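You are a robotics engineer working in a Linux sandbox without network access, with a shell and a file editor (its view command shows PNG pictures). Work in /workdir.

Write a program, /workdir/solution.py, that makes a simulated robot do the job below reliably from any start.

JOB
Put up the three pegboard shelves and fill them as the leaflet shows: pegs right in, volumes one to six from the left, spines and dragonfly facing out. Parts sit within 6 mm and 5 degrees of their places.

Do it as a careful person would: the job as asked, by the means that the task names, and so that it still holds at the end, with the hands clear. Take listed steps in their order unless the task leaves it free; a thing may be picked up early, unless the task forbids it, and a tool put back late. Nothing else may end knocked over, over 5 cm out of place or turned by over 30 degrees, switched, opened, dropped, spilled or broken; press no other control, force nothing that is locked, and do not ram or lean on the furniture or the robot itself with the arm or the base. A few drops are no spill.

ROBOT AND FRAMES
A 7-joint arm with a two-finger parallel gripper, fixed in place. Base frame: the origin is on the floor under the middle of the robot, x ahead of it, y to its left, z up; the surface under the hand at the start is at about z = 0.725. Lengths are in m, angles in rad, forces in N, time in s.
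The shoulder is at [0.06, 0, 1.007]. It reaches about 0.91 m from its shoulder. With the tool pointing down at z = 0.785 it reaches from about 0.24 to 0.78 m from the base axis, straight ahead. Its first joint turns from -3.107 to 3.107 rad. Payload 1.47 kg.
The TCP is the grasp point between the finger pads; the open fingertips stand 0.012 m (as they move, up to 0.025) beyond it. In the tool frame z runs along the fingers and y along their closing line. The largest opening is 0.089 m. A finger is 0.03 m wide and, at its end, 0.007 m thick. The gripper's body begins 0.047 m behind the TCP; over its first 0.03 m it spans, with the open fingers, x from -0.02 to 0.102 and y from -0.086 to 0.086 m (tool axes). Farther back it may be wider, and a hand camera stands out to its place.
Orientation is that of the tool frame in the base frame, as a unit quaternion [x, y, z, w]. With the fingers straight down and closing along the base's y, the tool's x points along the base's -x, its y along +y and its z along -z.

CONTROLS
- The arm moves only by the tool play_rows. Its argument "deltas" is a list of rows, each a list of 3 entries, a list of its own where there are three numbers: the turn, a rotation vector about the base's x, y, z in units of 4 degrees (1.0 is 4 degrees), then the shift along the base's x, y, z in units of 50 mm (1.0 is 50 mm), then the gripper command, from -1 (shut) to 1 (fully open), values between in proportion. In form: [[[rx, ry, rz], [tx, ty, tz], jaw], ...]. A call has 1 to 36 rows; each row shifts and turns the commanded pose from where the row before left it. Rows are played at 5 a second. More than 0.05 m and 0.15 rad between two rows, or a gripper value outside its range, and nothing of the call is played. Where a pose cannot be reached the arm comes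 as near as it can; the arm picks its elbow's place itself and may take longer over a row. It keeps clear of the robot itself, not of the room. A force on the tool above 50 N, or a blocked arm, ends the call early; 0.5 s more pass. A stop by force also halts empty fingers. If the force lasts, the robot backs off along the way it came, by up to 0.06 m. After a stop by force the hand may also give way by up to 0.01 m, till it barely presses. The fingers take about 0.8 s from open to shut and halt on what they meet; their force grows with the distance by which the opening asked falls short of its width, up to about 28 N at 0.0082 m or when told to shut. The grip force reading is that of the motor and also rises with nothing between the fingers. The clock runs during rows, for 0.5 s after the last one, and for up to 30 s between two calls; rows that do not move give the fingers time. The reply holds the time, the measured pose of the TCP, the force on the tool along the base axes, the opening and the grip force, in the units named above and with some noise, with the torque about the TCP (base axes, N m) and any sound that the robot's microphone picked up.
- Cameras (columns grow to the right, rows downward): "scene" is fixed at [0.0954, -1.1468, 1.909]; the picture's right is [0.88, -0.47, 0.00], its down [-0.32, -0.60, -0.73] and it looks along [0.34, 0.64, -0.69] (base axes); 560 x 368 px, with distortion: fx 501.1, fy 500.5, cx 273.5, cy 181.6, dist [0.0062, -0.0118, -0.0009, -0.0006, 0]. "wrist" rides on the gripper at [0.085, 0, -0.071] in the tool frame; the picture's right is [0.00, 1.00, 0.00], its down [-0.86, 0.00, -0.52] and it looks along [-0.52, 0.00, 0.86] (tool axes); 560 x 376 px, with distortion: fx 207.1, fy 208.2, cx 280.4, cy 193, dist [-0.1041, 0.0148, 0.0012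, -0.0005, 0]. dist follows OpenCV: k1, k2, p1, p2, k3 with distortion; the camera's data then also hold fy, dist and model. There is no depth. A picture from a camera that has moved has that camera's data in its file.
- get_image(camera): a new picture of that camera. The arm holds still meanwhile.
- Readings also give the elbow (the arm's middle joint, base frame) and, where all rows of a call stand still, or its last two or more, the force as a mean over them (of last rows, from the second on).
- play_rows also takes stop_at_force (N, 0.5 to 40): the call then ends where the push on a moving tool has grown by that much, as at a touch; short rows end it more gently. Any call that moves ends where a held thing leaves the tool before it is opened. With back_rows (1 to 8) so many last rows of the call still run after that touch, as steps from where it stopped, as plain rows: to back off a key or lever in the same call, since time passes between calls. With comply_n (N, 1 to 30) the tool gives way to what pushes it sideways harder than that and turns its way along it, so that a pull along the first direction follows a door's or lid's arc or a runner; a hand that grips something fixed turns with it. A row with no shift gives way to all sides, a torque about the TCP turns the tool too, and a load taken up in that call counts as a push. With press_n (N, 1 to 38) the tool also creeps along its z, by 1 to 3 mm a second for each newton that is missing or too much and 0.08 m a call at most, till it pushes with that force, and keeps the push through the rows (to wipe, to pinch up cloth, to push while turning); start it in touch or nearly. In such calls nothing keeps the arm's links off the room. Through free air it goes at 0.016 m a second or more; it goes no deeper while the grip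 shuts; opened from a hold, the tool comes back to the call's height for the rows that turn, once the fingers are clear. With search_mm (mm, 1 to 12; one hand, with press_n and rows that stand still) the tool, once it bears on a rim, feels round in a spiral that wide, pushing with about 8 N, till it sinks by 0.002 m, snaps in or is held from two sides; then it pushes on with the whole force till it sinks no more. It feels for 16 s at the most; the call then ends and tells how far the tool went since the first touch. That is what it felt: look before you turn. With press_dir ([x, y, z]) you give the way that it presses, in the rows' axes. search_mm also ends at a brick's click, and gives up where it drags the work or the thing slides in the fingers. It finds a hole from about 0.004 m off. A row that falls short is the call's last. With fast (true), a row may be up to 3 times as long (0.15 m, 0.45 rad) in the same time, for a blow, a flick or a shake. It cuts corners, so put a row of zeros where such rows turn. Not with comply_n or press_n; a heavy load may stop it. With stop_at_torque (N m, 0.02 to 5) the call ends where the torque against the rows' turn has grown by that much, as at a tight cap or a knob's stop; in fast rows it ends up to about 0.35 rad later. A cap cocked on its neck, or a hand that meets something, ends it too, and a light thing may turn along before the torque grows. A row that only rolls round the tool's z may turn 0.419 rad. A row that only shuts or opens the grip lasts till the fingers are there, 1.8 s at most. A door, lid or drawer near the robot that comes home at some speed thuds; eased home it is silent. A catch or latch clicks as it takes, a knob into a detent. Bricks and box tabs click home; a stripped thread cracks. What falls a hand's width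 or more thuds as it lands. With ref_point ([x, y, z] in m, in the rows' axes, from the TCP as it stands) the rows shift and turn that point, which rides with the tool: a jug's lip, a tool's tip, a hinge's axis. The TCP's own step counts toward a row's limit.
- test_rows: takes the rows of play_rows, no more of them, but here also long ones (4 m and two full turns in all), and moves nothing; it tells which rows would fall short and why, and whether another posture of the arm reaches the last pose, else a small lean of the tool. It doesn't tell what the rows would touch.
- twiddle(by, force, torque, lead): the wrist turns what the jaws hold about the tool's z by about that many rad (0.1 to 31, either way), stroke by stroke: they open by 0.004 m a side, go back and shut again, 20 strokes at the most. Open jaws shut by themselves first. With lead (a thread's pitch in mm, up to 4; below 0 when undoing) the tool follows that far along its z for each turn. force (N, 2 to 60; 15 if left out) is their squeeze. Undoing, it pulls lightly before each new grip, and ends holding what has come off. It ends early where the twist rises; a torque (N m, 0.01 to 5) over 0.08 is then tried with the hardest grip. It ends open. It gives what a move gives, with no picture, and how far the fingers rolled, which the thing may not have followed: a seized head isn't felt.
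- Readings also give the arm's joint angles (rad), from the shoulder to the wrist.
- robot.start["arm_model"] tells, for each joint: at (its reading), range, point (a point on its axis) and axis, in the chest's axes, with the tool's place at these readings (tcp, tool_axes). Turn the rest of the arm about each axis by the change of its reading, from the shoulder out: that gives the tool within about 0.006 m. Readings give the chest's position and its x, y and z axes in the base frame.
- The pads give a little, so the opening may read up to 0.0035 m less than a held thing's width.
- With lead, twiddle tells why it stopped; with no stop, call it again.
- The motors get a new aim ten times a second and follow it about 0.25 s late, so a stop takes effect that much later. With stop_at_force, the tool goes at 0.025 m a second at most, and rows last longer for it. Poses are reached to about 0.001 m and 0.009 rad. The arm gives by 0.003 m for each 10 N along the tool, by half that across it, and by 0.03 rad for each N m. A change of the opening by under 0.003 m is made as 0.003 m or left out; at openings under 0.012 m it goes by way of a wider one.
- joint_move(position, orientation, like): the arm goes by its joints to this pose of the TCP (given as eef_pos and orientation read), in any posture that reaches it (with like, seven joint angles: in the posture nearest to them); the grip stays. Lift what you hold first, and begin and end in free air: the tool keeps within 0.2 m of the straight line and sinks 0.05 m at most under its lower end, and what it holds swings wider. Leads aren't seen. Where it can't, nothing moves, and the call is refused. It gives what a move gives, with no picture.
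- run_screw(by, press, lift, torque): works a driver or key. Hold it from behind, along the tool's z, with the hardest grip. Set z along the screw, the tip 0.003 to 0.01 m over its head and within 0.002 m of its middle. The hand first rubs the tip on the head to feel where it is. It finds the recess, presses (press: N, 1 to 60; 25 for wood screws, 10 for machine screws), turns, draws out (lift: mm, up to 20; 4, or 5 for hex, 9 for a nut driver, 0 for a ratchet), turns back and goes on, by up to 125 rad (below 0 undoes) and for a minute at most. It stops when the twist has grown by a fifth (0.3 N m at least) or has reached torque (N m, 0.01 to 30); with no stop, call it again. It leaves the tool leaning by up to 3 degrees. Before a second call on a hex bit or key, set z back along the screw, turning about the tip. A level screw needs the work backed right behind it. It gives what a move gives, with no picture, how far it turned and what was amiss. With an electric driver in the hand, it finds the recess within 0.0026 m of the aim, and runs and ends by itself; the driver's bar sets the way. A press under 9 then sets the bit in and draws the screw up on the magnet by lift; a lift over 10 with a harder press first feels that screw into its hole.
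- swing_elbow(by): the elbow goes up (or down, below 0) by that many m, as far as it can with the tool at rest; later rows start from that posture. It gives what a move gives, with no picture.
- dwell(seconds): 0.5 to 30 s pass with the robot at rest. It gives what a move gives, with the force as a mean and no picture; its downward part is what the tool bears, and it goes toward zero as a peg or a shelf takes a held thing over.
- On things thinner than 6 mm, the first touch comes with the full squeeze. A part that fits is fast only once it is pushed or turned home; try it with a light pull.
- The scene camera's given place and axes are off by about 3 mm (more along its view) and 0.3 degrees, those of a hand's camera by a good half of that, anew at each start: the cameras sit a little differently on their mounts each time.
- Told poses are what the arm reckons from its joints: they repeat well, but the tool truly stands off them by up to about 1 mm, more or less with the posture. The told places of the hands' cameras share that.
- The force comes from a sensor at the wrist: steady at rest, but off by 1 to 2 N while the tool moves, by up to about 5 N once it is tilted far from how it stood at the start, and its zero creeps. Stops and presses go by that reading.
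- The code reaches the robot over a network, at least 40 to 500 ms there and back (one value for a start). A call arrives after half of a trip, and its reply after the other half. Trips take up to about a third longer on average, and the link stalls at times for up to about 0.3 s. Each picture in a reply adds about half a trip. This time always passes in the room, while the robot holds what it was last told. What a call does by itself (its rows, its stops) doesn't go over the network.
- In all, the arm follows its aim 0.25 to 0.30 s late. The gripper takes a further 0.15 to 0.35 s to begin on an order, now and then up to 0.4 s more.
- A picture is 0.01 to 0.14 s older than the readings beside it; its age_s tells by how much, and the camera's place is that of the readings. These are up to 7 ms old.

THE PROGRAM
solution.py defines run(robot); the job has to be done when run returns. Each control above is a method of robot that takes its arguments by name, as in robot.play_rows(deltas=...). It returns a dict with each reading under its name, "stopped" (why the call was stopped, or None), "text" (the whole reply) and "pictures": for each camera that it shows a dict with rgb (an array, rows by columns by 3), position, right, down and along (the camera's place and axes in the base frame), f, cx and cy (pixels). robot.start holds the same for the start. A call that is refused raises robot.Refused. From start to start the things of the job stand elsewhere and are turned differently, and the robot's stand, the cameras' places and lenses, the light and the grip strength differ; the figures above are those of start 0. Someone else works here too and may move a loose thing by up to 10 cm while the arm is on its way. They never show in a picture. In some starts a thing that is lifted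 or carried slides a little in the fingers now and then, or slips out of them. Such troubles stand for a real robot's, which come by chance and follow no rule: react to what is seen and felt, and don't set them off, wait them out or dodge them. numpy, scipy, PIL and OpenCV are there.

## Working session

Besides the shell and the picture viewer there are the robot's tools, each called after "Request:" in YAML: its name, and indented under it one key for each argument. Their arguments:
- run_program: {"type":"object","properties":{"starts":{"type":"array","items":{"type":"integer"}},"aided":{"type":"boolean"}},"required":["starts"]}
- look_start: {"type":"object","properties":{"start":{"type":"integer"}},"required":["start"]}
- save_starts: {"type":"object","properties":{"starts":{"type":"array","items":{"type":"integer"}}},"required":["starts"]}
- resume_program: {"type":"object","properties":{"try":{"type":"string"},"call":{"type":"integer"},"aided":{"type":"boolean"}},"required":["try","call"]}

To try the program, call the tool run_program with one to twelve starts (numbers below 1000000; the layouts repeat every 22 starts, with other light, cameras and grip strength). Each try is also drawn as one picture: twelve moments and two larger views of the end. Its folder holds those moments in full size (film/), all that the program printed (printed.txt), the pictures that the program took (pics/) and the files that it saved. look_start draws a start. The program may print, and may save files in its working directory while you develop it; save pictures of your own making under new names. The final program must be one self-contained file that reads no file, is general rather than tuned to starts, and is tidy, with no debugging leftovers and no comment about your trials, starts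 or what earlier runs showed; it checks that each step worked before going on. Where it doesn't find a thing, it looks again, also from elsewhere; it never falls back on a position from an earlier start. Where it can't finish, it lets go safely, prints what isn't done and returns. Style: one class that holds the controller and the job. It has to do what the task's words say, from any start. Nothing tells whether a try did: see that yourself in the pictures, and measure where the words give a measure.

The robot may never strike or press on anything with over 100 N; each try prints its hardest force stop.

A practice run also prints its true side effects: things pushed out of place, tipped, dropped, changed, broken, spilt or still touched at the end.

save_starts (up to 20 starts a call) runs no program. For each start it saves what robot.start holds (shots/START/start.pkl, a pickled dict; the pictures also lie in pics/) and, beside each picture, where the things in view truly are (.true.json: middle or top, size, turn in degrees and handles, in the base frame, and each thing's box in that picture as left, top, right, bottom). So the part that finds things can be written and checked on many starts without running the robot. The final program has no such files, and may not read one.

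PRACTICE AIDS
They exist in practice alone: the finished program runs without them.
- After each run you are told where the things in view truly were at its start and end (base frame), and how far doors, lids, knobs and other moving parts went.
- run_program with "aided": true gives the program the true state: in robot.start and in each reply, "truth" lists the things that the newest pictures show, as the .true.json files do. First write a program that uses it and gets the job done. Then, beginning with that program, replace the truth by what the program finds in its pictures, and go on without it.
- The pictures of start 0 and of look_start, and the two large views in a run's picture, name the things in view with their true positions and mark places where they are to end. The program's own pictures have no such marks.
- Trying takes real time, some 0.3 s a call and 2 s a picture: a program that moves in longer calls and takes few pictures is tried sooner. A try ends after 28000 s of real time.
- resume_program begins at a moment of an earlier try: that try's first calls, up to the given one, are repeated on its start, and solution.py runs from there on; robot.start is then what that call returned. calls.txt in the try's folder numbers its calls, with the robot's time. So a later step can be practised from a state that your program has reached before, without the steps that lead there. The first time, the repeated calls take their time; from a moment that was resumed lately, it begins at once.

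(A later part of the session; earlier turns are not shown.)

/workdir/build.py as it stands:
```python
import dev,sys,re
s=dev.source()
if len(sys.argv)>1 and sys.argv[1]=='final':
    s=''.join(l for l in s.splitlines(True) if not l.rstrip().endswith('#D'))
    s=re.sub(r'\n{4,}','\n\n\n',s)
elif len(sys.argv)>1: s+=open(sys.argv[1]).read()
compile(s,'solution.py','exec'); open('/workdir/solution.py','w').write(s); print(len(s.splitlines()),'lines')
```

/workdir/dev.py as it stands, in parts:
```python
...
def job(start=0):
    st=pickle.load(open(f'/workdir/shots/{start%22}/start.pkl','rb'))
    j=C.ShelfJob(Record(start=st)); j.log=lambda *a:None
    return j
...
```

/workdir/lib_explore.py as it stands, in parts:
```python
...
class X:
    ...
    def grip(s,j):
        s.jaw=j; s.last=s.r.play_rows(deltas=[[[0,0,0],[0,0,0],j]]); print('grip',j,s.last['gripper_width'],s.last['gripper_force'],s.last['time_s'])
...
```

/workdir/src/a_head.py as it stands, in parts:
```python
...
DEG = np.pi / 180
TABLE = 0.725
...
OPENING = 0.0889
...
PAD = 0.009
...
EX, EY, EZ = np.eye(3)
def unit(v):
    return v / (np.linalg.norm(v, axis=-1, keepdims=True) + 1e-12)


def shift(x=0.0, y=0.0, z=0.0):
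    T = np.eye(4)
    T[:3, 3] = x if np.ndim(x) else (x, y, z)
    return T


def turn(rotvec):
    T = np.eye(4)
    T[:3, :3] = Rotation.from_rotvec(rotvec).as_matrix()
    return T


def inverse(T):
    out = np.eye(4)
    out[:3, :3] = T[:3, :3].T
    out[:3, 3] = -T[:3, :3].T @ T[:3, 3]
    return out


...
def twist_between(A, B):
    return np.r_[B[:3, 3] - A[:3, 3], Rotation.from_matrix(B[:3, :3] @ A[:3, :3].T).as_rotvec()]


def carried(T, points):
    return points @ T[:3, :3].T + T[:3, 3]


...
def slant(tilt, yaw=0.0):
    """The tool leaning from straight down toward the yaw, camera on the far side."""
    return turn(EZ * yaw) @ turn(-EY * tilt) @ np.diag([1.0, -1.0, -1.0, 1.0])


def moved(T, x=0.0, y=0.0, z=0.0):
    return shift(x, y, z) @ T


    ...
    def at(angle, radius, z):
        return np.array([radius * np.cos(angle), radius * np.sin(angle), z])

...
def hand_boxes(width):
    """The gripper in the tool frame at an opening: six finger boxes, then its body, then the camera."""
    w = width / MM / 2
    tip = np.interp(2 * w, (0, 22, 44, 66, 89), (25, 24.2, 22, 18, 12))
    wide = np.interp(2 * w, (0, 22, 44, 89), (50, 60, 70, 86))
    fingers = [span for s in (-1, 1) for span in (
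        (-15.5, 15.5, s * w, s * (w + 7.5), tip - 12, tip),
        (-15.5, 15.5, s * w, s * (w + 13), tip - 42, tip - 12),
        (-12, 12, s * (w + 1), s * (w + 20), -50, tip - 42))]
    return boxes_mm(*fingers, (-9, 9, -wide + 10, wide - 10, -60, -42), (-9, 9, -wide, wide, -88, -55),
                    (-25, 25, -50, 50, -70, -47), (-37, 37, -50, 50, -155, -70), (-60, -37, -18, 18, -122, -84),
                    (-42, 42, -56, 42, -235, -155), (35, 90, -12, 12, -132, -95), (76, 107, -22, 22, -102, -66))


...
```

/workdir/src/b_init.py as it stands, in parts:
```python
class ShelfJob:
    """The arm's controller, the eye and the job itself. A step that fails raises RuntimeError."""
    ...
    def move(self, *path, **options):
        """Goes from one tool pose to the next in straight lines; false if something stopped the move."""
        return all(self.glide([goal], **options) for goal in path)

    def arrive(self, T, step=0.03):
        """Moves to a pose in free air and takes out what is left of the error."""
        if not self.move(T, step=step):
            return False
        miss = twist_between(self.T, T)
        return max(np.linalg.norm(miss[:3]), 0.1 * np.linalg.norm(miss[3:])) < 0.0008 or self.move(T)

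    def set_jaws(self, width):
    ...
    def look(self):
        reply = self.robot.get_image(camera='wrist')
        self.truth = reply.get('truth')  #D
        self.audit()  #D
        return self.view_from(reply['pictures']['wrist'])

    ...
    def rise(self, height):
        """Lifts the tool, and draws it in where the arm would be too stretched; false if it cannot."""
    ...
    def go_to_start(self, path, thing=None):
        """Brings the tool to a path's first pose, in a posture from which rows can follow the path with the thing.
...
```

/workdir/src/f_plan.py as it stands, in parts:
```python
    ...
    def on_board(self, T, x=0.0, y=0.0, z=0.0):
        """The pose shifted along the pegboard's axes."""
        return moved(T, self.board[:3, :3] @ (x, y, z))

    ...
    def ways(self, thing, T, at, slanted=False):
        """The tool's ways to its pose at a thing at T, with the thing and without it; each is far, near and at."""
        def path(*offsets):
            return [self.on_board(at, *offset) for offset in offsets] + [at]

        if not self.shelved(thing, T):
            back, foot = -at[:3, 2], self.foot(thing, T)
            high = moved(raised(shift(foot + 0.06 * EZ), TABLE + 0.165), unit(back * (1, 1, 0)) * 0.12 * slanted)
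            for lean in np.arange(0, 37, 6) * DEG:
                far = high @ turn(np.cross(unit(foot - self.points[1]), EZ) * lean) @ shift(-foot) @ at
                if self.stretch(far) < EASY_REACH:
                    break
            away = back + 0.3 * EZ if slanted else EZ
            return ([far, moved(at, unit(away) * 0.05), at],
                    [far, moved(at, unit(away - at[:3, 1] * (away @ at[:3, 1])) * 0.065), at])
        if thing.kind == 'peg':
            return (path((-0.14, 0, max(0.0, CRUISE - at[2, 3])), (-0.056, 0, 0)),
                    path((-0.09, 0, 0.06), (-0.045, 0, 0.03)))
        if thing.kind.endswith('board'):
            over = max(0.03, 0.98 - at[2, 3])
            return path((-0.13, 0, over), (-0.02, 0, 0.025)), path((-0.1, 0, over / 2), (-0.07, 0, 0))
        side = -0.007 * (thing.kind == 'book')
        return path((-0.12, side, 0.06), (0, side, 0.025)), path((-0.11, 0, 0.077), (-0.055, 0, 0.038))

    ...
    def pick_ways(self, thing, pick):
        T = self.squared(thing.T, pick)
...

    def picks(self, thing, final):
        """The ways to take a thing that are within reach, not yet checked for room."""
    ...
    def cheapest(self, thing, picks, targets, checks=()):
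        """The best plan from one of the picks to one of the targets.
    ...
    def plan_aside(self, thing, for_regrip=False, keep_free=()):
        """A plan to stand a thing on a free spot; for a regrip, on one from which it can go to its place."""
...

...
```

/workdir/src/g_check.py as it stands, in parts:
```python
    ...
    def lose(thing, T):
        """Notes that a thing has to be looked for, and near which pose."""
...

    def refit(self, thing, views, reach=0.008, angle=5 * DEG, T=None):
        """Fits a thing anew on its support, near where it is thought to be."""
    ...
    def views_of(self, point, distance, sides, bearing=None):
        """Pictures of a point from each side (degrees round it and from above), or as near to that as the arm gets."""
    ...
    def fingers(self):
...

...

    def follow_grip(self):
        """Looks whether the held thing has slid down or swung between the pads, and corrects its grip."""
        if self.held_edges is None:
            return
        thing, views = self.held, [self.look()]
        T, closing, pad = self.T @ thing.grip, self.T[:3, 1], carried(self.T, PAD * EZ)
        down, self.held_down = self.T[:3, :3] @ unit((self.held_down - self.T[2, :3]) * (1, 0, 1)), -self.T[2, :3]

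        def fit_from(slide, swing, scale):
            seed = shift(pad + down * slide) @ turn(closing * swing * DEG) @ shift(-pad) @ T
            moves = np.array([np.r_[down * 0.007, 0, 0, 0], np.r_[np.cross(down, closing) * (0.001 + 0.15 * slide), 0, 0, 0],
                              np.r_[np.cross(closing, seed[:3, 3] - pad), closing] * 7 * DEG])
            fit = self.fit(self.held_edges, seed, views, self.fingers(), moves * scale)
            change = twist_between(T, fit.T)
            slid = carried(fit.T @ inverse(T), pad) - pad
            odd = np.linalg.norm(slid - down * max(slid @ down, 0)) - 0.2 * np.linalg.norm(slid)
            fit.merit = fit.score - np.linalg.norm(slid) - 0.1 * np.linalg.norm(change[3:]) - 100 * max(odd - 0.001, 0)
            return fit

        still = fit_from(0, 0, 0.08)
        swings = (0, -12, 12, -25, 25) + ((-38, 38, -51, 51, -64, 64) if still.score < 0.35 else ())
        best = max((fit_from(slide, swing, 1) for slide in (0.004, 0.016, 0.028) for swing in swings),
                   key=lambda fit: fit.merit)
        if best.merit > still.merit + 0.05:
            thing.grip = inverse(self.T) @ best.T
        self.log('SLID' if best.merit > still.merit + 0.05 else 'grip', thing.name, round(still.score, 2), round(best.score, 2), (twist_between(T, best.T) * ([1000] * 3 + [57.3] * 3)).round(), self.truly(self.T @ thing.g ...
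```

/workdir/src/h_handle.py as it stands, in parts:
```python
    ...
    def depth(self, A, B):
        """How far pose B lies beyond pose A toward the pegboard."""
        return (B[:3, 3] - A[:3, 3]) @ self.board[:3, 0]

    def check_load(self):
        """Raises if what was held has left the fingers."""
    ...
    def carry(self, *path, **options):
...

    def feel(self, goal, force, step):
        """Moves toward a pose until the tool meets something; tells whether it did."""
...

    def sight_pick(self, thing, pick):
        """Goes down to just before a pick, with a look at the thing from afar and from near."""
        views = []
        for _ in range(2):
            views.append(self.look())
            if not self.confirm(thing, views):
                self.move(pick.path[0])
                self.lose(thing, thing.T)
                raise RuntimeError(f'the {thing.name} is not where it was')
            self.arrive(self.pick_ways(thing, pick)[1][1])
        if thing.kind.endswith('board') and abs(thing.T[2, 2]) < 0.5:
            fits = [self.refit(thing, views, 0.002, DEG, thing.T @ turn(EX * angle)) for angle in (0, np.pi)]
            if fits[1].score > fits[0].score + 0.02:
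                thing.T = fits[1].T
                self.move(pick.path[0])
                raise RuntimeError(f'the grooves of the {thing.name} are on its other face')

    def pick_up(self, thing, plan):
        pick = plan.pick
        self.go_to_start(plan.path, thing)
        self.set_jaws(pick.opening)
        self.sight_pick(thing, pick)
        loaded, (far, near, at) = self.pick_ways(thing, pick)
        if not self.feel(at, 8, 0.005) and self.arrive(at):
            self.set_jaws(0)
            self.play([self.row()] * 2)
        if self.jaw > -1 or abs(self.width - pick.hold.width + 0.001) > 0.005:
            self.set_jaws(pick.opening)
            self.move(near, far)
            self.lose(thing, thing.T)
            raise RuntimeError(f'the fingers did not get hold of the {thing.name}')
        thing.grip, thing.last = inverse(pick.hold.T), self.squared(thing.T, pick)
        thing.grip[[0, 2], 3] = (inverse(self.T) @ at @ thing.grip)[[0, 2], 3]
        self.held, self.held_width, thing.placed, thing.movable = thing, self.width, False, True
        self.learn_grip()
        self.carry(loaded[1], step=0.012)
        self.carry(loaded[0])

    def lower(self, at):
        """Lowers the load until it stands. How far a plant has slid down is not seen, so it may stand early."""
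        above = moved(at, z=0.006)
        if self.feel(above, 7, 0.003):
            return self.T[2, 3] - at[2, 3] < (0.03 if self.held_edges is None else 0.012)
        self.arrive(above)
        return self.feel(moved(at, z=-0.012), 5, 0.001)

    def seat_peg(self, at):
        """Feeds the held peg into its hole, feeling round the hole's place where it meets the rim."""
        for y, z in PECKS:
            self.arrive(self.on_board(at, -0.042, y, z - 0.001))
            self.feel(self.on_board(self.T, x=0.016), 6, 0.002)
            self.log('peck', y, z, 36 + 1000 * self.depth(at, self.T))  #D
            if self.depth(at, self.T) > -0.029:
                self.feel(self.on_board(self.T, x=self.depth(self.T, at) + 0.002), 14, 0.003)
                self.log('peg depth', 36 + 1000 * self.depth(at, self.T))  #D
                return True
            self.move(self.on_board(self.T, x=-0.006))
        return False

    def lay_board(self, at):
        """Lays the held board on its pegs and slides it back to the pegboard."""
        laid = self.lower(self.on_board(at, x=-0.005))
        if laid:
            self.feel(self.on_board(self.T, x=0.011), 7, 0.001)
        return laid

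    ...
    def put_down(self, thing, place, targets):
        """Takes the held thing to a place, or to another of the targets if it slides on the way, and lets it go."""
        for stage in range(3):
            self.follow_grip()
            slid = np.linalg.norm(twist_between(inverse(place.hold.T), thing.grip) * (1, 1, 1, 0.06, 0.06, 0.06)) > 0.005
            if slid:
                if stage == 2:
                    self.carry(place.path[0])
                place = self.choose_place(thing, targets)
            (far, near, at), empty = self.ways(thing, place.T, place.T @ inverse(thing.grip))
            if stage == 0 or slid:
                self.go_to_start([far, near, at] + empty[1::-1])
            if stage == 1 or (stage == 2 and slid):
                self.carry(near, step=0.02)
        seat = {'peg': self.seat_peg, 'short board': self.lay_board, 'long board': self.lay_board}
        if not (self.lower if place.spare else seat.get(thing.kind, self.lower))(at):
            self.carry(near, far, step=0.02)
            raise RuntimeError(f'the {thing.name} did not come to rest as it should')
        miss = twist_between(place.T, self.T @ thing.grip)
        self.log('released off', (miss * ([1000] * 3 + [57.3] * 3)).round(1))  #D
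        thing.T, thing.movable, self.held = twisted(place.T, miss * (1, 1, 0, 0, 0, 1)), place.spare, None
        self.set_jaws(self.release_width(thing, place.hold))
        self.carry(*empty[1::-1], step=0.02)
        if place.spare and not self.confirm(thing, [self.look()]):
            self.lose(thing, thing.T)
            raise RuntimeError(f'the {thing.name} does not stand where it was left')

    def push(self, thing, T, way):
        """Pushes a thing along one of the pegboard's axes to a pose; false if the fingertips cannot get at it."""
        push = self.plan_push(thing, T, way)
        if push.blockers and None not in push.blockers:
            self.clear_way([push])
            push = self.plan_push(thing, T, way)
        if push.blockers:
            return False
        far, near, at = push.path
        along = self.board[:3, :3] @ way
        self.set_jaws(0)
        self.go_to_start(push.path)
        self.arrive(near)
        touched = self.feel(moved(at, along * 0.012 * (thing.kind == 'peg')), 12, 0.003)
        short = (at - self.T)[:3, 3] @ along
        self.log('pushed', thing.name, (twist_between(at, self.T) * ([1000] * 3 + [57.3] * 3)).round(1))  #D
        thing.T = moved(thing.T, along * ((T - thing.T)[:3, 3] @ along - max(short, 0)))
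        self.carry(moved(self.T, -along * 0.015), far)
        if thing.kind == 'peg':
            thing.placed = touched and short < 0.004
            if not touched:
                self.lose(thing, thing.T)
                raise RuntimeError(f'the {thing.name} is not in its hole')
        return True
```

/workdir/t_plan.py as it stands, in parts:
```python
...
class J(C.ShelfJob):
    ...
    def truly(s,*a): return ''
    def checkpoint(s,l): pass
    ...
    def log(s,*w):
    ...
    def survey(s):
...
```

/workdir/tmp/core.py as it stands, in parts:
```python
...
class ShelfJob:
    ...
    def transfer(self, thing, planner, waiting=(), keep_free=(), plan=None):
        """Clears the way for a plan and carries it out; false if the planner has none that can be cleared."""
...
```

```bash
cd /workdir && cat src/j_job.py src/y_dev.py src/z_tail.py; cat x_drop.py dev.py; cat ev.sh; cat t_plan.py
```

```text
    # --------------------------------------------------------------------- job

    def named(self, name):
        return next(thing for thing in self.things if thing.name == name)

    def clear_way(self, options, waiting=(), keep_free=()):
        """Sets aside whatever stands in the options' paths; gives the names of what could not be moved."""
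        keep_free = (*keep_free, self.room_for(*options))
        return {name for name in sorted(set().union(*(option.blockers for option in options)))
                if not self.set_aside(self.named(name), waiting=waiting, keep_free=keep_free)}

    def transfer(self, thing, planner, waiting=(), keep_free=(), plan=None):
        """Clears the way for a plan and carries it out; false if the planner has none that can be cleared."""
        stuck = set(waiting)
        for _ in range(8):
            self.stuck = stuck
            plan, self.stuck = plan or planner(), set()
            self.log('plan', thing.name, plan and (plan.blockers, round(float(plan.cost), 1), plan.place.T[:2, 3].round(3).tolist(), 'aside' * plan.place.spare, (plan.pick.twist / DEG).round().tolist(), plan.pick.slanted, round(float(plan.pick.opening - plan.pick.hold.width), 3), (plan.pick.hold.T[:3, 3] * 1000).round().tolist(), plan.pick.path[2][:3, 2].round(2).tolist()))  #D
            if plan is None:
                break
            if not plan.blockers:
                self.checkpoint(thing.name)  #D
                self.pick_up(thing, plan)
                self.put_down(thing, plan.place, plan.targets)
                return True
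            stuck |= self.clear_way([plan], (*waiting, thing.name), keep_free)
            plan = None
        return False

    def set_aside(self, thing, for_regrip=False, waiting=(), keep_free=()):
        """Stands a thing on a free spot, and first whatever is in the way of that."""
        return self.transfer(thing, lambda: self.plan_aside(thing, for_regrip, keep_free), waiting, keep_free)

    def bring(self, thing):
        """Takes a thing toward its place: straight there, or to a free spot where it can be taken better."""
        plan = self.plan_final(thing)
        if plan and thing.movable and len(plan.pick.blockers - plan.place.blockers) > 1:
            regrip = self.plan_aside(thing, True)
            if regrip and not regrip.blockers:
                return self.transfer(thing, None, plan=regrip)
        return (plan and self.transfer(thing, lambda: self.plan_final(thing), plan=plan)) or self.set_aside(thing, True)

    def nudge(self, thing):
        """Pushes a thing that stands near its place toward it; false if that is not the way to correct it."""
        miss = self.misplacement(thing)
        x, y, z = miss[:3]
        if (thing.kind in ('frame', 'vase', 'plant') or not -0.05 < x < 0.005 or abs(z) > 0.005
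                or abs(y) > (0.035 if thing.kind in STANDOFFS else 0.005) or np.linalg.norm(miss[3:]) > 12 * DEG):
            return False
        if thing.kind in STANDOFFS and abs(y) > 0.003 and self.push(thing, self.on_board(thing.goal, x=x), -np.sign(y) * EY):
            return True
        return (x < -0.002 or thing.kind == 'peg') and self.push(thing, self.on_board(thing.goal, y=y), EX)

    def advance(self, thing):
        """Does the next thing that brings a part nearer to its place, and looks at the outcome."""
        near = self.fault(thing) < 1
        if not (self.nudge(thing) or self.bring(thing) or near):
            raise RuntimeError(f'there is no way to take the {thing.name} to its place')
        thing.tries += near
        if thing.kind != 'peg' and self.shelved(thing, thing.T):
            self.inspect(thing)

    def supposing(self, things, planner):
        """What a planner makes of the room with the things already in their places."""
        bare = self.fixed
        self.fixed = np.concatenate([bare] + [posed(thing.goal, thing.shape.box) for thing in things])
        plan, self.fixed = planner(), bare
        return plan

    def clear_shelf_room(self):
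        """Moves away what stands where the shelves will be, or so near that it could not be reached later."""
        parts = [thing for thing in self.things if thing.kind in HOLDERS]
        room = np.concatenate([posed(part.goal, part.shape.box) for part in parts if part.kind != 'peg'])
        room[:, 3, 2] = 0.3
        for thing in self.things:
            gap = box_gaps(posed(thing.T, thing.shape.box), room, 0.15).min() if thing.movable else 1
            if gap < 0.04 or gap < 0.15 and not self.supposing(parts, lambda: self.plan_aside(thing)):
                self.set_aside(thing)

    def free_long_board(self):
        """Stands the long board aside if the pegs would shut it off."""
        board, pegs = self.named('long board'), [thing for thing in self.things if thing.kind == 'peg']
        plan = self.supposing(pegs, lambda: self.plan_final(board))
        self.log('free long board', plan and (plan.blockers, plan.cost))  #D
        if plan is None or plan.cost - 10 * len(plan.blockers) > 8:
            plans = [self.plan_final(peg) for peg in pegs if not peg.placed and peg.T is not None]
            self.set_aside(board, for_regrip=True, keep_free=[self.room_for(plan) for plan in plans if plan])

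    def park(self, thing):
        """Puts the held thing back where it was, or on a free spot."""
        stance = turn(EZ * (heading(thing.goal) - heading(self.board))) @ thing.shape.rest
        spots = self.free_spots(thing, stance, {yaw: abs(yaw) / 90 for yaw in range(-150, 181, 30)}, count=6)
        spots.insert(0, Record(T=thing.last, cost=0.0, spare=True))
        self.put_down(thing, self.choose_place(thing, spots), spots)

    def seek(self, thing):
        spot = np.r_[thing.last[:2, 3], TABLE + 0.02]
        self.set_jaws(OPENING)
        self.log('SEEK', thing.name, spot.round(3))  #D
        self.views_of(spot, 0.36, SEARCH_SIDES)
        self.checkpoint('sought ' + thing.name)  #D
        thing.setbacks = 99

    def step(self):
        """Does the most urgent piece of work; false if there is none left."""
        open_things = [thing for thing in self.things if not thing.placed and thing.setbacks < SETBACKS]
        lost = [thing for thing in open_things if thing.T is None]
        if not (self.held or open_things):
            return False
        thing = self.held or (lost + open_things)[0]
        thing.setbacks += 1
        if self.held:
            self.park(thing)
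        elif lost:
            self.seek(thing)
        else:
            if thing.name == 'peg 1':
                self.clear_shelf_room()
            if thing.name == 'peg 5' and not self.shelved(thing, thing.T) and not self.named('long board').movable:
                self.free_long_board()
            self.advance(thing)
        return thing.setbacks < 200

    def work(self):
        self.survey()
        while True:
            try:
                if not self.step():
                    break
            except RuntimeError as trouble:
                print(trouble)
                self.log('TROUBLE', trouble)  #D
                self.look()  #D
                if self.T[2, 3] < TABLE + 0.25:
                    self.rise(0.04)
                if self.held and self.held.setbacks > SETBACKS + 2:
                    break
        print('not done:', [thing.name for thing in self.things if not thing.placed])
    def log(self, *words):  #D
        with open('log.txt', 'a') as file:  #D
            r = self.reply  #D
            if words[0] in ('play', 'swing'):  #D
                print('   ', r['time_s'], *words, r['eef_pos'], r['joint angles'], 'F', r['wrist_force'], 'w', r['gripper_width'], r['gripper_force'], r['stopped'] or '', file=file)  #D
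            else:  #D
                print(r['time_s'], *words, file=file)  #D
#D
    def checkpoint(self, label):  #D
        import pickle  #D
        state = {k: v for k, v in self.__dict__.items() if k not in ('robot', 'masks', 'reply', 'last_view', 'truth')}  #D
        with open('states.pkl', 'ab') as file:  #D
            pickle.dump((self.reply['time_s'], label, state), file)  #D
        self.log('CHECKPOINT', label)  #D
#D
    def truly(self, T, thing):  #D
        word = {'book': 'volume', 'short board': 'short', 'long board': 'long', 'plant': 'succul'}.get(thing.kind, thing.kind)  #D
        things = [t for t in getattr(self, 'truth', None) or [] if word in t['name']]  #D
        if not things:  #D
            return ''  #D
        t = min(things, key=lambda t: np.linalg.norm(np.array(t['centre']) - T[:3, 3]))  #D
        return 'truth %s %s yaw %s tilt %s' % (t['name'][:5], ((np.array(t['centre']) - T[:3, 3]) * 1000).round(1), round((t['yaw'] - heading(T) / DEG + 45) % 90 - 45), t.get('tilt'))  #D
#D
    def audit(self):  #D
        import pickle  #D
        with open('truths.pkl', 'ab') as file:  #D
            pickle.dump((self.reply['time_s'], self.width, self.truth), file)  #D
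        known = [(t, self.T @ t.grip if t is self.held else t.T) for t in self.things if t.T is not None]  #D
        seen = self.__dict__.setdefault('audited', set())  #D
        for t in self.truth or []:  #D
            word = {'book': 'volume', 'short board': 'short', 'long board': 'long', 'plant': 'succul'}  #D
            same = [(k, T) for k, T in known if word.get(k.kind, k.kind) in t['name']] or known  #D
            if same:  #D
                k, T = min(same, key=lambda e: np.linalg.norm(np.array(t['centre']) - e[1][:3, 3]))  #D
                off = ((np.array(t['centre']) - T[:3, 3]) * 1000).round()  #D
                key = (t['name'], tuple(np.round(t['centre'], 2)))  #D
                if np.linalg.norm(off) > (3.5 if k is self.held else 6) and key not in seen:  #D
                    seen.add(key)  #D
                    self.log('AUDIT', t['name'], t['centre'], t['yaw'], t.get('tilt'), 'nearest', k.name, off, 'HELD' * (k is self.held))  #D


def run(robot):
    np.set_printoptions(suppress=True, linewidth=200)  #D
    ShelfJob(robot).work()


class Dropper(ShelfJob):
    def put_down(self, thing, place, targets):
        if place.spare or (thing.kind in HOLDERS and not self.drop_all):
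            return super().put_down(thing, place, targets)
        rng = np.random.default_rng(int(self.reply['time_s'] * 10))
        route = next(self.routes(self.T, place.path[0], self.airborne(), self.world()), [self.T])
        poses = list(self.swept([self.T] + route + place.path[:2], 0.03))
        poses = poses[:max(1, len(poses) - int(rng.random() ** 1.5 * len(poses)))]
        if self.rows_cost(poses, self.world()) < 9:
            self.glide(poses)
        self.set_jaws(self.width + 0.006)
        self.play([self.row()] * 6)
        self.held = None
        self.lose(thing, self.T @ thing.grip)
        self.set_jaws(OPENING)
        raise RuntimeError('dropped ' + thing.name)

    def look(self):
        view = super().look()
        self.shots = getattr(self, 'shots', [])[-5:] + [(self.reply['time_s'], self.truth)]
        return view


def run(robot):
    np.set_printoptions(suppress=True, linewidth=200)
    job = Dropper(robot)
    job.drop_all = robot.start['eef_pos'][2] * 1e4 % 3 < 1
    import builtins
    real = builtins.print
    builtins.print = lambda *a, **k: real(*a, **k) if k else None
    job.work()
import glob,json,numpy as np,cv2,importlib.util,sys,os,pickle,warnings
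from types import SimpleNamespace as Record
import viz
DY={}
for d,l in {0:(0,1,14,19,21),.05:(2,4,7,9,13),-.05:(5,6,8,10,11,12,15,16,18),-.1:(3,17,20)}.items():
    for s in l: DY[s]=d
def source():
    parts=sorted(glob.glob('/workdir/src/[a-z]_*.py'))
    return ''.join(open(p).read()+('\n\n' if p.endswith('a_head.py') else '' if 'z_' in p or p==parts[-2] else '\n') for p in parts)
def load():
    open('/workdir/tmp/core.py','w').write(source())
    spec=importlib.util.spec_from_file_location('core','/workdir/tmp/core.py'); m=importlib.util.module_from_spec(spec); spec.loader.exec_module(m); return m
C=load()
CAM=np.eye(4); a=np.radians(31.2); CAM[:3,:3]=np.array([[0,1,0],[-np.cos(a),0,-np.sin(a)],[-np.sin(a),0,np.cos(a)]]).T; CAM[:3,3]=[0.0845,0,-0.0706]
def job(start=0):
    st=pickle.load(open(f'/workdir/shots/{start%22}/start.pkl','rb'))
    j=C.ShelfJob(Record(start=st)); j.log=lambda *a:None
    return j
def view(j,f,width=0.0889):
    p=viz.load(f); told=np.eye(4); told[:3]=np.array([p[k] for k in ('right','down','along','position')]).T
    j.T=told@C.inverse(CAM); j.width=width
    v=j.view_from(p); v.rgb=p['rgb']; v.file=f
    return v
def draw(j,v,items,k=2,screens=()):
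    im=cv2.resize(v.rgb,None,fx=k,fy=k,interpolation=cv2.INTER_CUBIC)
    for edges,T,col in items:
        pk=j.edge_peaks(edges,T,v,screens,0.003)
        if pk:
            for u in (j.project(v,pk.points)+0.5)*k-0.5: cv2.circle(im,(int(round(u[0])),int(round(u[1]))),1 if k>2 else 0,col,-1)
    return im
def truth(s):
    return json.load(open(f'/workdir/shots/{s%22}/pics/000_scene.true.json'))['things']
#!/bin/bash
# ev.sh RUN t0 t1 [exclude-regex]: events without moves and refits
awk -v a=$2 -v b=$3 '$1+0>=a && $1+0<=b' runs/$1/log.txt | grep -v -E "^    |refit|CHECKPOINT|found|cover|${4:-zzz}" | sed -E 's/-?0\. /0 /g; s/\. / /g; s/\.\]/]/g; s/, / /g; s/  +/ /g; s/\[ /[/g; s/ \]/]/g; s/set\(\)/-/; s/False//; s/truth//; s/pocket volume//' | cut -c1-${5:-140}
from dev import *
import time,traceback
from scipy.spatial.transform import Rotation
np.set_printoptions(suppress=True,linewidth=200)
L=pickle.load(open('tmp/layouts.pkl','rb'))
class Mock:
    class Refused(Exception): pass
    def __init__(s,start): s.start=start; s.t=0; s.calls=0
    def bind(s,j): s.j=j; s.q=j.q.copy(); s.T=j.T.copy(); s.w=0.0889; s.want=s.keep=None
    def reply(s):
        s.calls+=1
        if s.calls>2500: raise SystemExit('FAILED endless')
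        return {'time_s':round(s.t,1),'eef_pos':s.T[:3,3].round(4).tolist(),'orientation':Rotation.from_matrix(s.T[:3,:3]).as_quat().tolist(),'joint angles':s.q.round(3).tolist(),'wrist_force':[0,0,0],'gripper_width':s.w,'gripper_force':0,'stopped':None,'text':''}
    def play_rows(s,deltas,**o):
        for r,t,jaw in deltas:
            s.T=C.twisted(s.T,np.r_[np.array(t)*.05,np.array(r)*4*C.DEG])
            q,ok=s.j.solve(s.T,s.q[None],6); s.q=q[0]
            if not ok[0]: print('   !! row fell short',s.T[:3,3].round(3))
            s.w=.0889*(jaw+1)/2
            if jaw>-1: s.keep=None
            if jaw==-1 and (s.want or s.keep): s.w=s.want or s.keep
            s.t+=.2
        s.t+=.7
        return s.reply()
    def joint_move(s,position,like,orientation):
        s.q=np.array(like); s.T=s.j.tool_of(s.q)[0]; s.t+=3
        return s.reply()
class J(C.ShelfJob):
    verbose=False
    def look(s): return None
    def truly(s,*a): return ''
    def checkpoint(s,l): pass
    def confirm(s,*a): return True
    def refit(s,thing,views,*a,**k): return Record(T=thing.T,score=1)
    def learn_grip(s): s.held_edges=None; s.robot.want=None; s.robot.keep=s.width
    def look_from(s,*a):
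        s.look=lambda:True
        return super().look_from(*a)
    def feel(s,goal,force,step):
        s.move(goal); return force!=8 and force!=7
    def lower(s,at): s.move(at); return True
    def lay_board(s,at): s.move(at); return True
    def seat_peg(s,at): s.move(at); return True
    def swing(s,q):
        if s.held: print('!!jointmove',s.held.name)
        return super().swing(q)
    def pick_up(s,thing,plan):
        s.robot.want=plan.pick.hold.width; super().pick_up(thing,plan)
    def log(s,*w):
        if w[0] in('plan','TROUBLE','free long board') or s.verbose and w[0] not in('play',): print(round(s.robot.t),round(time.process_time()-s.t0),*w)
    def survey(s):
        l=s.layout; s.board=B=l['board']
        B[2,3]=.725; s.things=[s.new_thing(*x) for x in C.LEAFLET]
        for t in s.things: t.T=l['things'][t.name]; t.movable=t.kind not in('peg','long board','short board')
        s.fixed=np.concatenate([s.fixed,C.posed(B,C.FURNITURE)]+[C.posed(t.T,C.HOLDERS[t.kind]) for t in s.things if not t.movable])
        for t in s.things:
            if t.kind=='short board' and t.T[1,2]>0: t.T=t.T@C.turn(C.EX*np.pi)
        s.things=[t for t in s.things if t.T is not None]
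def make(n):
    r=Mock(pickle.load(open(f'shots/{n}/start.pkl','rb'))); j=J(r); r.bind(j); j.layout=L[n]; j.t0=time.process_time(); return j
if __name__=='__main__':
  for n in sys.argv[1:]:
    J.verbose=n.endswith('v'); n=int(n.rstrip('v'))
    j=make(n); print('== layout',n)
    try: j.work(); print('OK' if all(t.placed for t in j.things) else 'FAILED',round(j.robot.t),j.robot.calls)
    except RuntimeError as e: print('FAILED',e,[f.name for f in traceback.extract_tb(e.__traceback__)])
```

```bash
cd /workdir && ls runs | tail -12; for r in 019_start0 019_start4; do grep -n TROUBLE runs/$r/log.txt | grep -v dropped | cut -c1-150 | head -8; echo; done
```

```text
016_start17
016_start18
016_start19
017_start0
018_start16
018_start2
018_start6
019_start0
019_start1
019_start10
019_start4
019_start5
325:400.8 TROUBLE the volume 3 does not stand where it was left
525:624.5 TROUBLE the peg 6 is not in its hole
617:751.6 TROUBLE a move was stopped in row 6: the force on the tool passed its limit at 74 N (the readings are from after the stop); the commanded po
665:804.8 TROUBLE a move was stopped in row 6: the force on the tool passed its limit at 51 N (the readings are from after the stop); the commanded po
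709:859.8 TROUBLE a move was stopped in row 6: the force on the tool passed its limit at 79 N (the readings are from after the stop); the commanded po
753:913.1 TROUBLE a move was stopped in row 6: the force on the tool passed its limit at 76 N (the readings are from after the stop); the commanded po
799:968.4 TROUBLE a move was stopped in row 6: the force on the tool passed its limit at 60 N (the readings are from after the stop); the commanded po
814:994.0 TROUBLE the volume 5 did not come to rest as it should

81:134.5 TROUBLE the fingers did not get hold of the volume 1
490:603.4 TROUBLE the long board cannot be put there as it is held
574:704.7 TROUBLE the fingers did not get hold of the volume 5
692:863.8 TROUBLE the arm found no way there
916:1161.9 TROUBLE the fingers did not get hold of the right bookend
```

```bash
cd /workdir && awk '$1+0>=380 && $1+0<=401' runs/019_start0/log.txt | cut -c1-230 | sed -E 's/\[[-0-9., ]{38,}\] F/F/' | tail -22; echo; awk '$1+0>=118 && $1+0<=135' runs/019_start4/log.txt | cut -c1-250 | sed -E 's/\[[-0-9., ]{38,}\] F/F/' | tail -16
```

```text
    380.4 play 24 {} [0.4891, -0.4304, 1.0035] F [0.2, -0.5, -2.5] w 0.022 27.7 
380.4 AUDIT red pocket volume [0.491, -0.433, 0.952] -135.0 6 nearest volume 3 [-3.  2. -1.] HELD
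380.4 grip volume 3 0.47 0.47 [-1.  1.  0.  0.  0.  0.] truth red p [-2.8  1.9 -0.9] yaw 0 tilt 6
    382.7 play 6 {} [0.4982, -0.4379, 0.8915] F [-0.1, -0.4, -1.8] w 0.022 27.8 
382.7 SLID volume 3 0.25 0.36 [ 4. -4. -5. -5. -5.  0.] truth red p [-6.3  6.4  4.2] yaw 0 tilt 1
    384.9 play 4 {} [0.4902, -0.4309, 1.0053] F [-0.3, 0.0, -2.3] w 0.022 27.6 
    386.0 play 2 {} [0.4816, -0.423, 1.0091] F [-0.1, -0.1, -2.7] w 0.022 27.8 
    387.8 play 6 {} [0.4993, -0.4389, 0.8962] F [-0.2, 0.3, -1.7] w 0.022 27.8 
    391.5 play 15 {'stop_at_force': 7} [0.4966, -0.44, 0.8527] F [-0.2, -0.2, -2.0] w 0.022 28.1 
    392.3 play 1 {} [0.4987, -0.4388, 0.8516] F [0.2, -0.1, -1.8] w 0.022 28.2 
    393.1 play 1 {} [0.498, -0.4382, 0.8525] F [0.1, -0.2, -1.9] w 0.022 27.1 
    396.0 play 19 {'stop_at_force': 5} [0.4982, -0.4385, 0.8451] F [0.6, -0.1, -0.4] w 0.022 27.8 stopped in row 11: the force on the tool changed by as much as was asked; the c
396.0 released off [ 0.3  0.7 -1.1  0.2 -0.2 -0.1]
    397.5 play 1 {} [0.4982, -0.4386, 0.8451] F [0.6, -0.2, -0.2] w 0.0353 0.1 
    398.9 play 4 {} [0.4984, -0.4386, 0.9108] F [0.0, -0.5, -0.6] w 0.0353 0.1 
    400.8 play 6 {} [0.481, -0.4233, 1.0086] F [-0.4, -0.7, -1.2] w 0.0353 0.1 
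400.8 AUDIT red pocket volume [0.485, -0.426, 0.79] -135.0 0 nearest volume 3 [-14.  13.   0.] 
400.8 refit volume 3 1 0.011 [ 1.5 -0.5  0.   0.   0.  -0.1] 0.35 87 [0.07 0.07 0.11] truth red p [-15.4  13.2   0. ] yaw 0 tilt 0
400.8 refit volume 3 1 0.002 [-0. -0.  0.  0.  0.  0.] 0.35 87 [0.35 0.35 0.48] truth red p [-15.3  13.2   0. ] yaw 0 tilt 0
400.8 refit volume 3 1 0.022 [-13.4  13.5   0.    0.    0.   -0.1] 0.55 84 [0.01 0.01 0.03] truth red p [-1.9 -0.3  0. ] yaw 0 tilt 0
400.8 TROUBLE the volume 3 does not stand where it was left

    123.7 play 1 {} [0.6185, 0.3094, 0.9819] F [0.1, 0.0, -0.2] w 0.0376 0.1 
123.7 refit volume 1 1 0.011 [ 2.  -0.4  0.   0.   0.  -0. ] 0.51 90 [0.03 0.02 0.07] truth blue  [-0.3 -0.4  0. ] yaw 0 tilt 0
123.7 refit volume 1 1 0.002 [ 0. -0.  0.  0.  0.  0.] 0.51 90 [0.16 0.09 0.33] truth blue  [-0.3 -0.4  0. ] yaw 0 tilt 0
123.7 refit volume 1 1 0.022 [ 0. -0.  0.  0.  0.  0.] 0.51 90 [0.01 0.01 0.03] truth blue  [-0.3 -0.4  0. ] yaw 0 tilt 0
    125.4 play 4 {} [0.6361, 0.3199, 0.8842] F [0.2, -0.1, 0.1] w 0.0376 0.0 
    126.3 play 1 {} [0.6361, 0.3179, 0.8835] F [-0.5, -0.1, 0.0] w 0.0376 0.1 
126.3 refit volume 1 2 0.011 [ 0.2  0.2  0.   0.   0.  -0.1] 0.6 185 [0.02 0.01 0.03] truth blue  [-0.5 -0.7  0. ] yaw 0 tilt 0
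126.3 refit volume 1 1 0.002 [ 0.1  0.   0.   0.   0.  -0. ] 0.64 95 [0.1  0.05 0.2 ] truth blue  [-0.5 -0.7  0. ] yaw 0 tilt 0
126.3 refit volume 1 1 0.022 [ 0.1  0.   0.   0.   0.  -0. ] 0.64 95 [0.01 0.   0.02] truth blue  [-0.5 -0.7  0. ] yaw 0 tilt 0
    127.4 play 1 {} [0.637, 0.3192, 0.8838] F [-0.1, 0.0, -0.1] w 0.0376 0.1 
    128.2 play 1 {} [0.6362, 0.3182, 0.8847] F [-0.1, 0.0, -0.1] w 0.0376 0.0 
    131.8 play 14 {'stop_at_force': 8} [0.6359, 0.3181, 0.8253] F [0.0, 0.1, 1.2] w 0.0376 0.0 stopped in row 14: the force on the tool changed by as much as was asked; the commanded pose now lies o
    133.0 play 2 {} [0.6366, 0.3191, 0.8835] F [0.0, -0.1, -0.2] w 0.0376 0.0 
    134.5 play 4 {} [0.6202, 0.3102, 0.982] F [-0.1, 0.0, -0.1] w 0.0376 0.0 
134.5 TROUBLE the fingers did not get hold of the volume 1
134.5 AUDIT blue pocket volume [0.636, 0.318, 0.79] -88.0 0 nearest volume 4 [  7. -54.   0.] 
```

```bash
cd /workdir && grep -E "plan volume 1" runs/019_start4/log.txt | head -2 | cut -c1-250; awk '$1+0>=131 && $1+0<=132' runs/019_start4/log.txt | cut -c100-600; awk '$1+0>=690 && $1+0<=704.7' runs/019_start4/log.txt | cut -c1-290 | sed -E 's/\[[-0-9., ]{38,}\] F/F/' | grep -v refit | tail -9; grep -E "plan (volume 5|right bookend)" runs/019_start4/log.txt | cut -c1-200;  awk '$1+0>=1150 && $1+0<=1162' runs/019_start4/log.txt | cut -c1-290 | sed -E 's/\[[-0-9., ]{38,}\] F/F/' | grep -v refit | tail -9
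```

```text
96.3 plan volume 1 (set(), 3.3, [0.375, -0.511], 'aside', [0.0, 0.0], False, 0.016, [-0.0, 0.0, 29.0], [0.0, 0.0, -1.0])
7, 1.286, -2.26] F [0.0, 0.1, 1.2] w 0.0376 0.0 stopped in row 14: the force on the tool changed by as much as was asked; the commanded pose now lies on the row's line, as far along as the tool got
    694.8 swing like [-0.38  0.76  1.28  1.43 -0.73  1.47 -2.28] off 0.03 [0.5848, 0.2618, 0.984] F [0.5, 0.0, -0.1] w 0.0376 0.1 
    696.5 play 4 {} [0.5878, 0.2602, 0.8842] F [0.1, -0.2, -0.3] w 0.0376 0.1 
    697.3 play 1 {} [0.5863, 0.2613, 0.8837] F [0.1, -0.4, -0.3] w 0.0376 0.1 
    698.4 play 1 {} [0.588, 0.2618, 0.8842] F [0.1, -0.3, -0.3] w 0.0376 0.0 
    702.0 play 14 {'stop_at_force': 8} [0.5877, 0.2622, 0.8235] F [0.2, -0.4, -0.4] w 0.0376 0.1 stopped in row 14: the force on the tool changed by as much as was asked; the commanded pose now lies on the row's line, as far along as the 
    703.3 play 3 {} [0.5875, 0.261, 0.8851] F [0.1, -0.4, -0.2] w 0.0376 0.1 
    704.7 play 4 {} [0.587, 0.2618, 0.9838] F [-0.2, -0.3, -0.2] w 0.0376 0.1 
704.7 TROUBLE the fingers did not get hold of the volume 5
704.7 AUDIT teal pocket volume [0.587, 0.261, 0.79] -89.0 0 nearest volume 2 [  78. -148.    0.] 
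686.5 plan volume 5 (set(), 3.4, [0.315, -0.361], 'aside', [0.0, 0.0], False, 0.016, [-0.0, 0.0, 29.0], [0.0, 0.0, -1.0])
1143.7 plan right bookend (set(), 1.8, [0.315, -0.541], 'aside', [0.0, 0.0], False, 0.016, [0.0, -4.0, 5.0], [0.0, 0.0, -1.0])
    1151.9 swing like [ 1.75  0.9  -1.57  1.83  0.92  1.41  2.76] off 0.03 [0.4928, 0.2877, 0.9349] F [0.1, -0.3, -0.1] w 0.0888 0.0 
    1153.3 play 1 {} [0.493, 0.2875, 0.935] F [0.0, -0.2, 0.0] w 0.064 0.1 
    1155.0 play 4 {} [0.4939, 0.289, 0.8352] F [0.2, 0.0, 0.0] w 0.064 0.1 
    1156.1 play 1 {} [0.4937, 0.2894, 0.8351] F [0.1, -0.3, 0.1] w 0.064 0.1 
    1159.4 play 14 {'stop_at_force': 8} [0.494, 0.29, 0.7849] F [-0.7, 0.4, 1.4] w 0.064 0.0 stopped in row 13: the force on the tool changed by as much as was asked; the commanded pose now lies on the row's line, as far along as the tool g
    1160.5 play 2 {} [0.4928, 0.2888, 0.8352] F [0.1, -0.1, -0.2] w 0.064 0.1 
    1161.9 play 4 {} [0.4941, 0.2888, 0.9348] F [0.1, -0.6, -0.1] w 0.064 0.0 
1161.9 TROUBLE the fingers did not get hold of the right bookend
1161.9 AUDIT small black bookend [0.492, 0.287, 0.765] -156.0 0 nearest vase [  97. -157.   -7.] 
```

```bash
cd /workdir && ls *.py | tr '\n' ' '; cat x_drag.py 2>/dev/null | head -70; cat resume.py; cat mont.py
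```

```text
build.py dev.py fuse0.py kin.py leaf_stack.py leaf_stack2.py lib_explore.py meas1.py meas2.py meas3.py mk_grips.py mk_layouts.py mont.py plan_leaf.py plan_look.py plot.py resume.py solution.py t_arm.py t_be.py t_be2.py t_cal.py t_cal2.py t_dbg.py t_dbg2.py t_det.py t_furn.py t_grip.py t_pick.py t_pick2.py t_pick3.py t_plan.py t_push.py viz.py x_drop.py """python resume.py RUNFOLDER LABEL[#n] [extra code file]: builds solution.py that starts from a checkpoint; prints the call number"""
import sys,pickle,base64,re,subprocess,zlib
run,label=sys.argv[1:3]
n=0
if '#' in label: label,n=label.split('#'); n=int(n)
S=[]
with open(f'runs/{run}/states.pkl','rb') as f:
    while True:
        try: S.append(pickle.load(f))
        except EOFError: break
t,_,state=[x for x in S if x[1]==label][n]
for th in state['things']: th.shape=None
blob=base64.b64encode(zlib.compress(pickle.dumps(state))).decode()
extra=open(sys.argv[3]).read() if len(sys.argv)>3 else 'def go(job):\n    job.work()\n'
open('tmp/tail.py','w').write(f'''

{extra}

def run(robot):
    import pickle, base64, zlib
    np.set_printoptions(suppress=True, linewidth=200)
    job = ShelfJob.__new__(ShelfJob)
    job.__dict__.update(pickle.loads(zlib.decompress(base64.b64decode({blob!r}))))
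    job.robot, job.masks = robot, {{}}
    for thing in job.things:
        thing.shape = KINDS[thing.kind]
    job.note(robot.play_rows(deltas=[job.row()]))
    go(job)
''')
subprocess.run(['python','build.py','tmp/tail.py'])
print('time',t)
lines=open(f'runs/{run}/calls.txt').read().splitlines()
print('call',[l for l in lines if float(l.split()[1])<=t+0.3][-1])
"""python mont.py RUN cols t1 t2 ... [crop=x0,x1,y0,y1] [k=scale]: wrist pictures nearest to the given times"""
import sys,glob,viz,cv2,numpy as np
run='runs/'+sys.argv[1]; c=int(sys.argv[2])
fs=sorted(glob.glob(run+'/pics/*.png')); fs=[f for f in fs if '/000_' not in f]
ts=np.array([float(l.split()[1]) for l in open(run+'/calls.txt') if 'get_image' in l])[-len(fs):]
o=dict(a.split('=') for a in sys.argv[3:] if '=' in a); ims=[]
for t in [float(a) for a in sys.argv[3:] if '=' not in a]:
    f=fs[np.abs(ts-t).argmin()]; im=cv2.imread(f)[:,:,::-1].copy(); im=cv2.resize(im,(560,376))
    if 'crop' in o: x0,x1,y0,y1=map(int,o['crop'].split(',')); im=im[y0:y1,x0:x1]
    k=float(o.get('k',1)); im=cv2.resize(im,None,fx=k,fy=k,interpolation=cv2.INTER_CUBIC if k>1 else cv2.INTER_AREA)
    cv2.putText(im,f.split('/')[-1][:3]+' %d'%t,(5,15),0,0.5,(255,0,0),1); ims.append(im)
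viz.save('tmp/m.png',viz.grid(ims,c))
```

```bash
cd /workdir && cp -r src old/src_v2a && python - <<'E'
import re
def sub(f,a,b):
    s=open('src/'+f).read(); assert s.count(a)==1,(f,a,s.count(a)); open('src/'+f,'w').write(s.replace(a,b))
sub('a_head.py',"(-9, 9, -wide + 10, wide - 10, -60, -42), (-9, 9, -wide, wide, -88, -55),","(-9, 9, -w - 33, w + 33, -60, tip - 55), (-9, 9, -wide, wide, -88, -52),")
sub('h_handle.py','''    def sight_pick(self''','''    def creep(self, goal):
        """Goes slowly to a pose that is close to other things; backs off and raises if the tool meets one."""
        start = self.T
        if self.feel(goal, 12, 0.005):
            self.doubt = self.T[:3, 3]
            self.carry(start, step=0.02)
            raise RuntimeError('something stood in the way')

    def sight_pick(self''')
sub('h_handle.py',"            self.arrive(self.pick_ways(thing, pick)[1][1])\n","""            near = self.pick_ways(thing, pick)[1][1]
            if len(views) == 1:
                self.creep(near)
            self.arrive(near)
""")
sub('h_handle.py',"""            self.move(near, far)
            self.lose(thing, thing.T)
""","""            self.move(near, far)
            self.doubt = at[:3, 3]
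""")
sub('h_handle.py','''        """Lowers the load until it stands. How far a plant has slid down is not seen, so it may stand early."""
        above = moved(at, z=0.006)
        if self.feel(above, 7, 0.003):
            return self.T[2, 3] - at[2, 3] < (0.03 if self.held_edges is None else 0.012)
''','''        """Lowers the load until it stands, which is early if it has slid down unseen."""
        above = moved(at, z=0.006)
        if self.feel(above, 7, 0.003):
            return self.T[2, 3] - at[2, 3] < 0.03
''')
sub('h_handle.py','''                self.log('peg depth', 36 + 1000 * self.depth(at, self.T))  #D
                return True
''','''                self.log('peg depth', 36 + 1000 * self.depth(at, self.T))  #D
                return self.caught_sideways()
''')
sub('h_handle.py','''    def lay_board(self, at):''','''    def caught_sideways(self):
        """Whether the held peg is in a hole, and has not just swung in the fingers."""
        middle = self.on_board(self.T, x=-0.004)
        self.carry(middle)
        caught = self.feel(self.on_board(middle, y=0.007), 5, 0.001)
        self.log('sideways', caught, (twist_between(middle, self.T)[:3] * 1000).round(1))  #D
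        self.carry(middle)
        return caught

    def lay_board(self, at):''')
sub('h_handle.py',"                self.carry(near, step=0.02)\n        seat","                self.creep(near)\n        seat")
sub('h_handle.py',"        self.arrive(near)\n        touched","        self.creep(near)\n        self.arrive(near)\n        touched")
sub('f_plan.py',"(0, side, 0.025))","(0, side, 0.03))")
sub('b_init.py',"        self.held = None\n","        self.held = None\n        self.doubt = None\n")
s=open('src/g_check.py').read()
i=s.index('    def follow_grip')
s=s[:i]+'''    def slid_pose(self, views, down):
        """Where views that share the tool's pose show the held thing, if clearly not where it was; else None."""
        T, closing, pad = self.T @ self.held.grip, self.T[:3, 1], carried(self.T, PAD * EZ)

        def fit_from(slide, swing, scale):
            seed = shift(pad + down * slide) @ turn(closing * swing * DEG) @ shift(-pad) @ T
            moves = np.array([np.r_[down * 0.007, 0, 0, 0], np.r_[np.cross(down, closing) * (0.001 + 0.15 * slide), 0, 0, 0],
                              np.r_[np.cross(closing, seed[:3, 3] - pad), closing] * 7 * DEG])
            fit = self.fit(self.held_edges, seed, views, self.fingers(), moves * scale)
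            slid = carried(fit.T @ inverse(T), pad) - pad
            odd = np.linalg.norm(slid - down * max(slid @ down, 0)) - 0.2 * np.linalg.norm(slid)
            fit.merit = (fit.score - np.linalg.norm(slid) - 0.1 * np.linalg.norm(twist_between(T, fit.T)[3:])
                         - 100 * max(odd - 0.0015, 0))
            return fit

        still = fit_from(0, 0, 0.1)
        swings = (0, -12, 12, -25, 25) + ((-38, 38, -51, 51, -64, 64) if still.score < 0.35 else ())
        best = max((fit_from(slide, swing, 1) for slide in (0.004, 0.016, 0.028) for swing in swings),
                   key=lambda fit: fit.merit)
        self.log('SLID' if best.merit > max(still.score + 0.06, 0.3) else 'grip', self.held.name, len(views), round(still.score, 2), round(best.score, 2), (twist_between(T, best.T) * ([1000] * 3 + [57.3] * 3)).round(), self.truly(T, self.held))  #D
        return best.T if best.merit > max(still.score + 0.06, 0.3) else None

    def follow_grip(self):
        """Looks whether the held thing has slid down or swung between the pads, and corrects its grip.

        A slide counts only if it also shows before another background.
        """
        if self.held_edges is None:
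            return
        first, here = self.look(), self.T
        down, self.held_down = unit((self.held_down - here[2, :3]) * (1, 0, 1)), -here[2, :3]
        if self.slid_pose([first], here[:3, :3] @ down) is None:
            return
        self.rise(0.04)
        self.check_load()
        first.T = self.T @ inverse(here) @ first.T
        T = self.slid_pose([first, self.look()], self.T[:3, :3] @ down)
        if T is not None:
            self.held.grip = inverse(self.T) @ T
        self.creep(here)
'''
open('src/g_check.py','w').write(s)
E
cat > x_mu.py <<'E'


def go(job):
    job.survey()
    book = min((t for t in job.things if t.kind == 'book'), key=lambda t: job.plan_aside(t).cost)
    spots = [Record(T=shift(0.42, -0.55, TABLE + 0.065) @ turn(EZ * -np.pi / 2), cost=0.0, spare=True)]
    job.transfer(book, lambda: job.cheapest(book, job.picks(book, False), spots))
    # topple toward +x
    T = slant(0, -np.pi / 2); T[:3, 3] = (0.42 - 0.035, -0.55, TABLE + 0.135)
    job.set_jaws(0)
    job.go_to_start([moved(T, z=0.08), T], book)
    job.move(T); job.move(moved(T, x=0.05), step=0.004); job.move(moved(T, z=0.1))
    book.T = shift(0.42 + 0.011 + 0.065, -0.55, TABLE + 0.011) @ turn(EY * np.pi / 2) @ turn(EZ * -np.pi / 2)
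    job.set_jaws(OPENING)
    views = job.views_of(book.T[:3, 3], 0.25, ((0, 5), (50, 30)))
    job.refit(book, views, 0.02, 10 * DEG)
    book.T = job.refit(book, views, 0.02, 10 * DEG).T
    job.flat = book.name
    job.checkpoint('flat')


def run(robot):
    np.set_printoptions(suppress=True, linewidth=200)
    go(ShelfJob(robot))
E
python build.py x_mu.py && timeout 900 python t_plan.py 0 2>&1 | tail -3 | cut -c1-200
```

```text
1977 lines
Still running in the background as job /tmp/bash_jobs.1000/8afada4ae164 (pid 7167).
```

Request:
run_program:
  starts: [0]
  aided: true

```text
start 0: the program ran to its end; ended at 164 s after 82 calls; force stops 0; side effects: none; picture: runs/020_start0/film.png
truly, at the start (base frame, m): oak peg middle [0.55, 0.108, 0.746], turned -90.0 degrees; oak peg middle [0.55, 0.062, 0.746], turned -90.0 degrees; short walnut board middle [0.54, -0.225, 0.783], turned 0.0 degrees; oak peg middle [0.55, 0.012, 0.746], turned -90.0 degrees; oak peg middle [0.55, -0.038, 0.746], turned -90.0 degrees; long walnut board middle [0.66, -0.33, 0.783], turned -90.0 degrees; oak peg middle [0.55, -0.088, 0.746], turned -90.0 degrees; oak peg middle [0.55, -0.142, 0.746], turned -90.0 degrees; short walnut board middle [0.54, -0.295, 0.783], turned 0.0 degrees; blue pocket volume middle [0.635, 0.259, 0.79], turned -91.0 degrees; green pocket volume middle [0.75, 0.36, 0.79], turned -71.0 degrees; red pocket volume middle [0.597, 0.164, 0.79], turned -87.0 degrees; cream pocket volume middle [0.568, 0.312, 0.79], turned -102.0 degrees; teal pocket volume middle [0.545, 0.208, 0.79], turned -88.0 degrees; brown pocket volume middle [0.625, 0.412, 0.79], turned -99.0 degrees; small black bookend middle [0.467, 0.432, 0.765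], turned -43.0 degrees
truly, at the end (base frame, m): oak peg middle [0.55, 0.108, 0.746], turned -90.0 degrees; oak peg middle [0.55, 0.062, 0.746], turned -90.0 degrees; short walnut board middle [0.54, -0.225, 0.783], turned 0.0 degrees; oak peg middle [0.55, 0.012, 0.746], turned -90.0 degrees; oak peg middle [0.55, -0.038, 0.746], turned -90.0 degrees; long walnut board middle [0.66, -0.33, 0.783], turned -90.0 degrees; oak peg middle [0.55, -0.088, 0.746], turned -90.0 degrees; oak peg middle [0.55, -0.142, 0.746], turned -90.0 degrees; short walnut board middle [0.54, -0.295, 0.783], turned 0.0 degrees; blue pocket volume middle [0.635, 0.259, 0.79], turned -91.0 degrees; green pocket volume middle [0.75, 0.36, 0.79], turned -71.0 degrees; red pocket volume middle [0.597, 0.164, 0.79], turned -87.0 degrees; cream pocket volume middle [0.497, -0.555, 0.736], turned 0.0 degrees; teal pocket volume middle [0.545, 0.208, 0.79], turned -88.0 degrees; brown pocket volume middle [0.625, 0.412, 0.79], turned -99.0 degrees; small black bookend middle [0.467, 0.432, 0.765], turned -43.0 degrees
```

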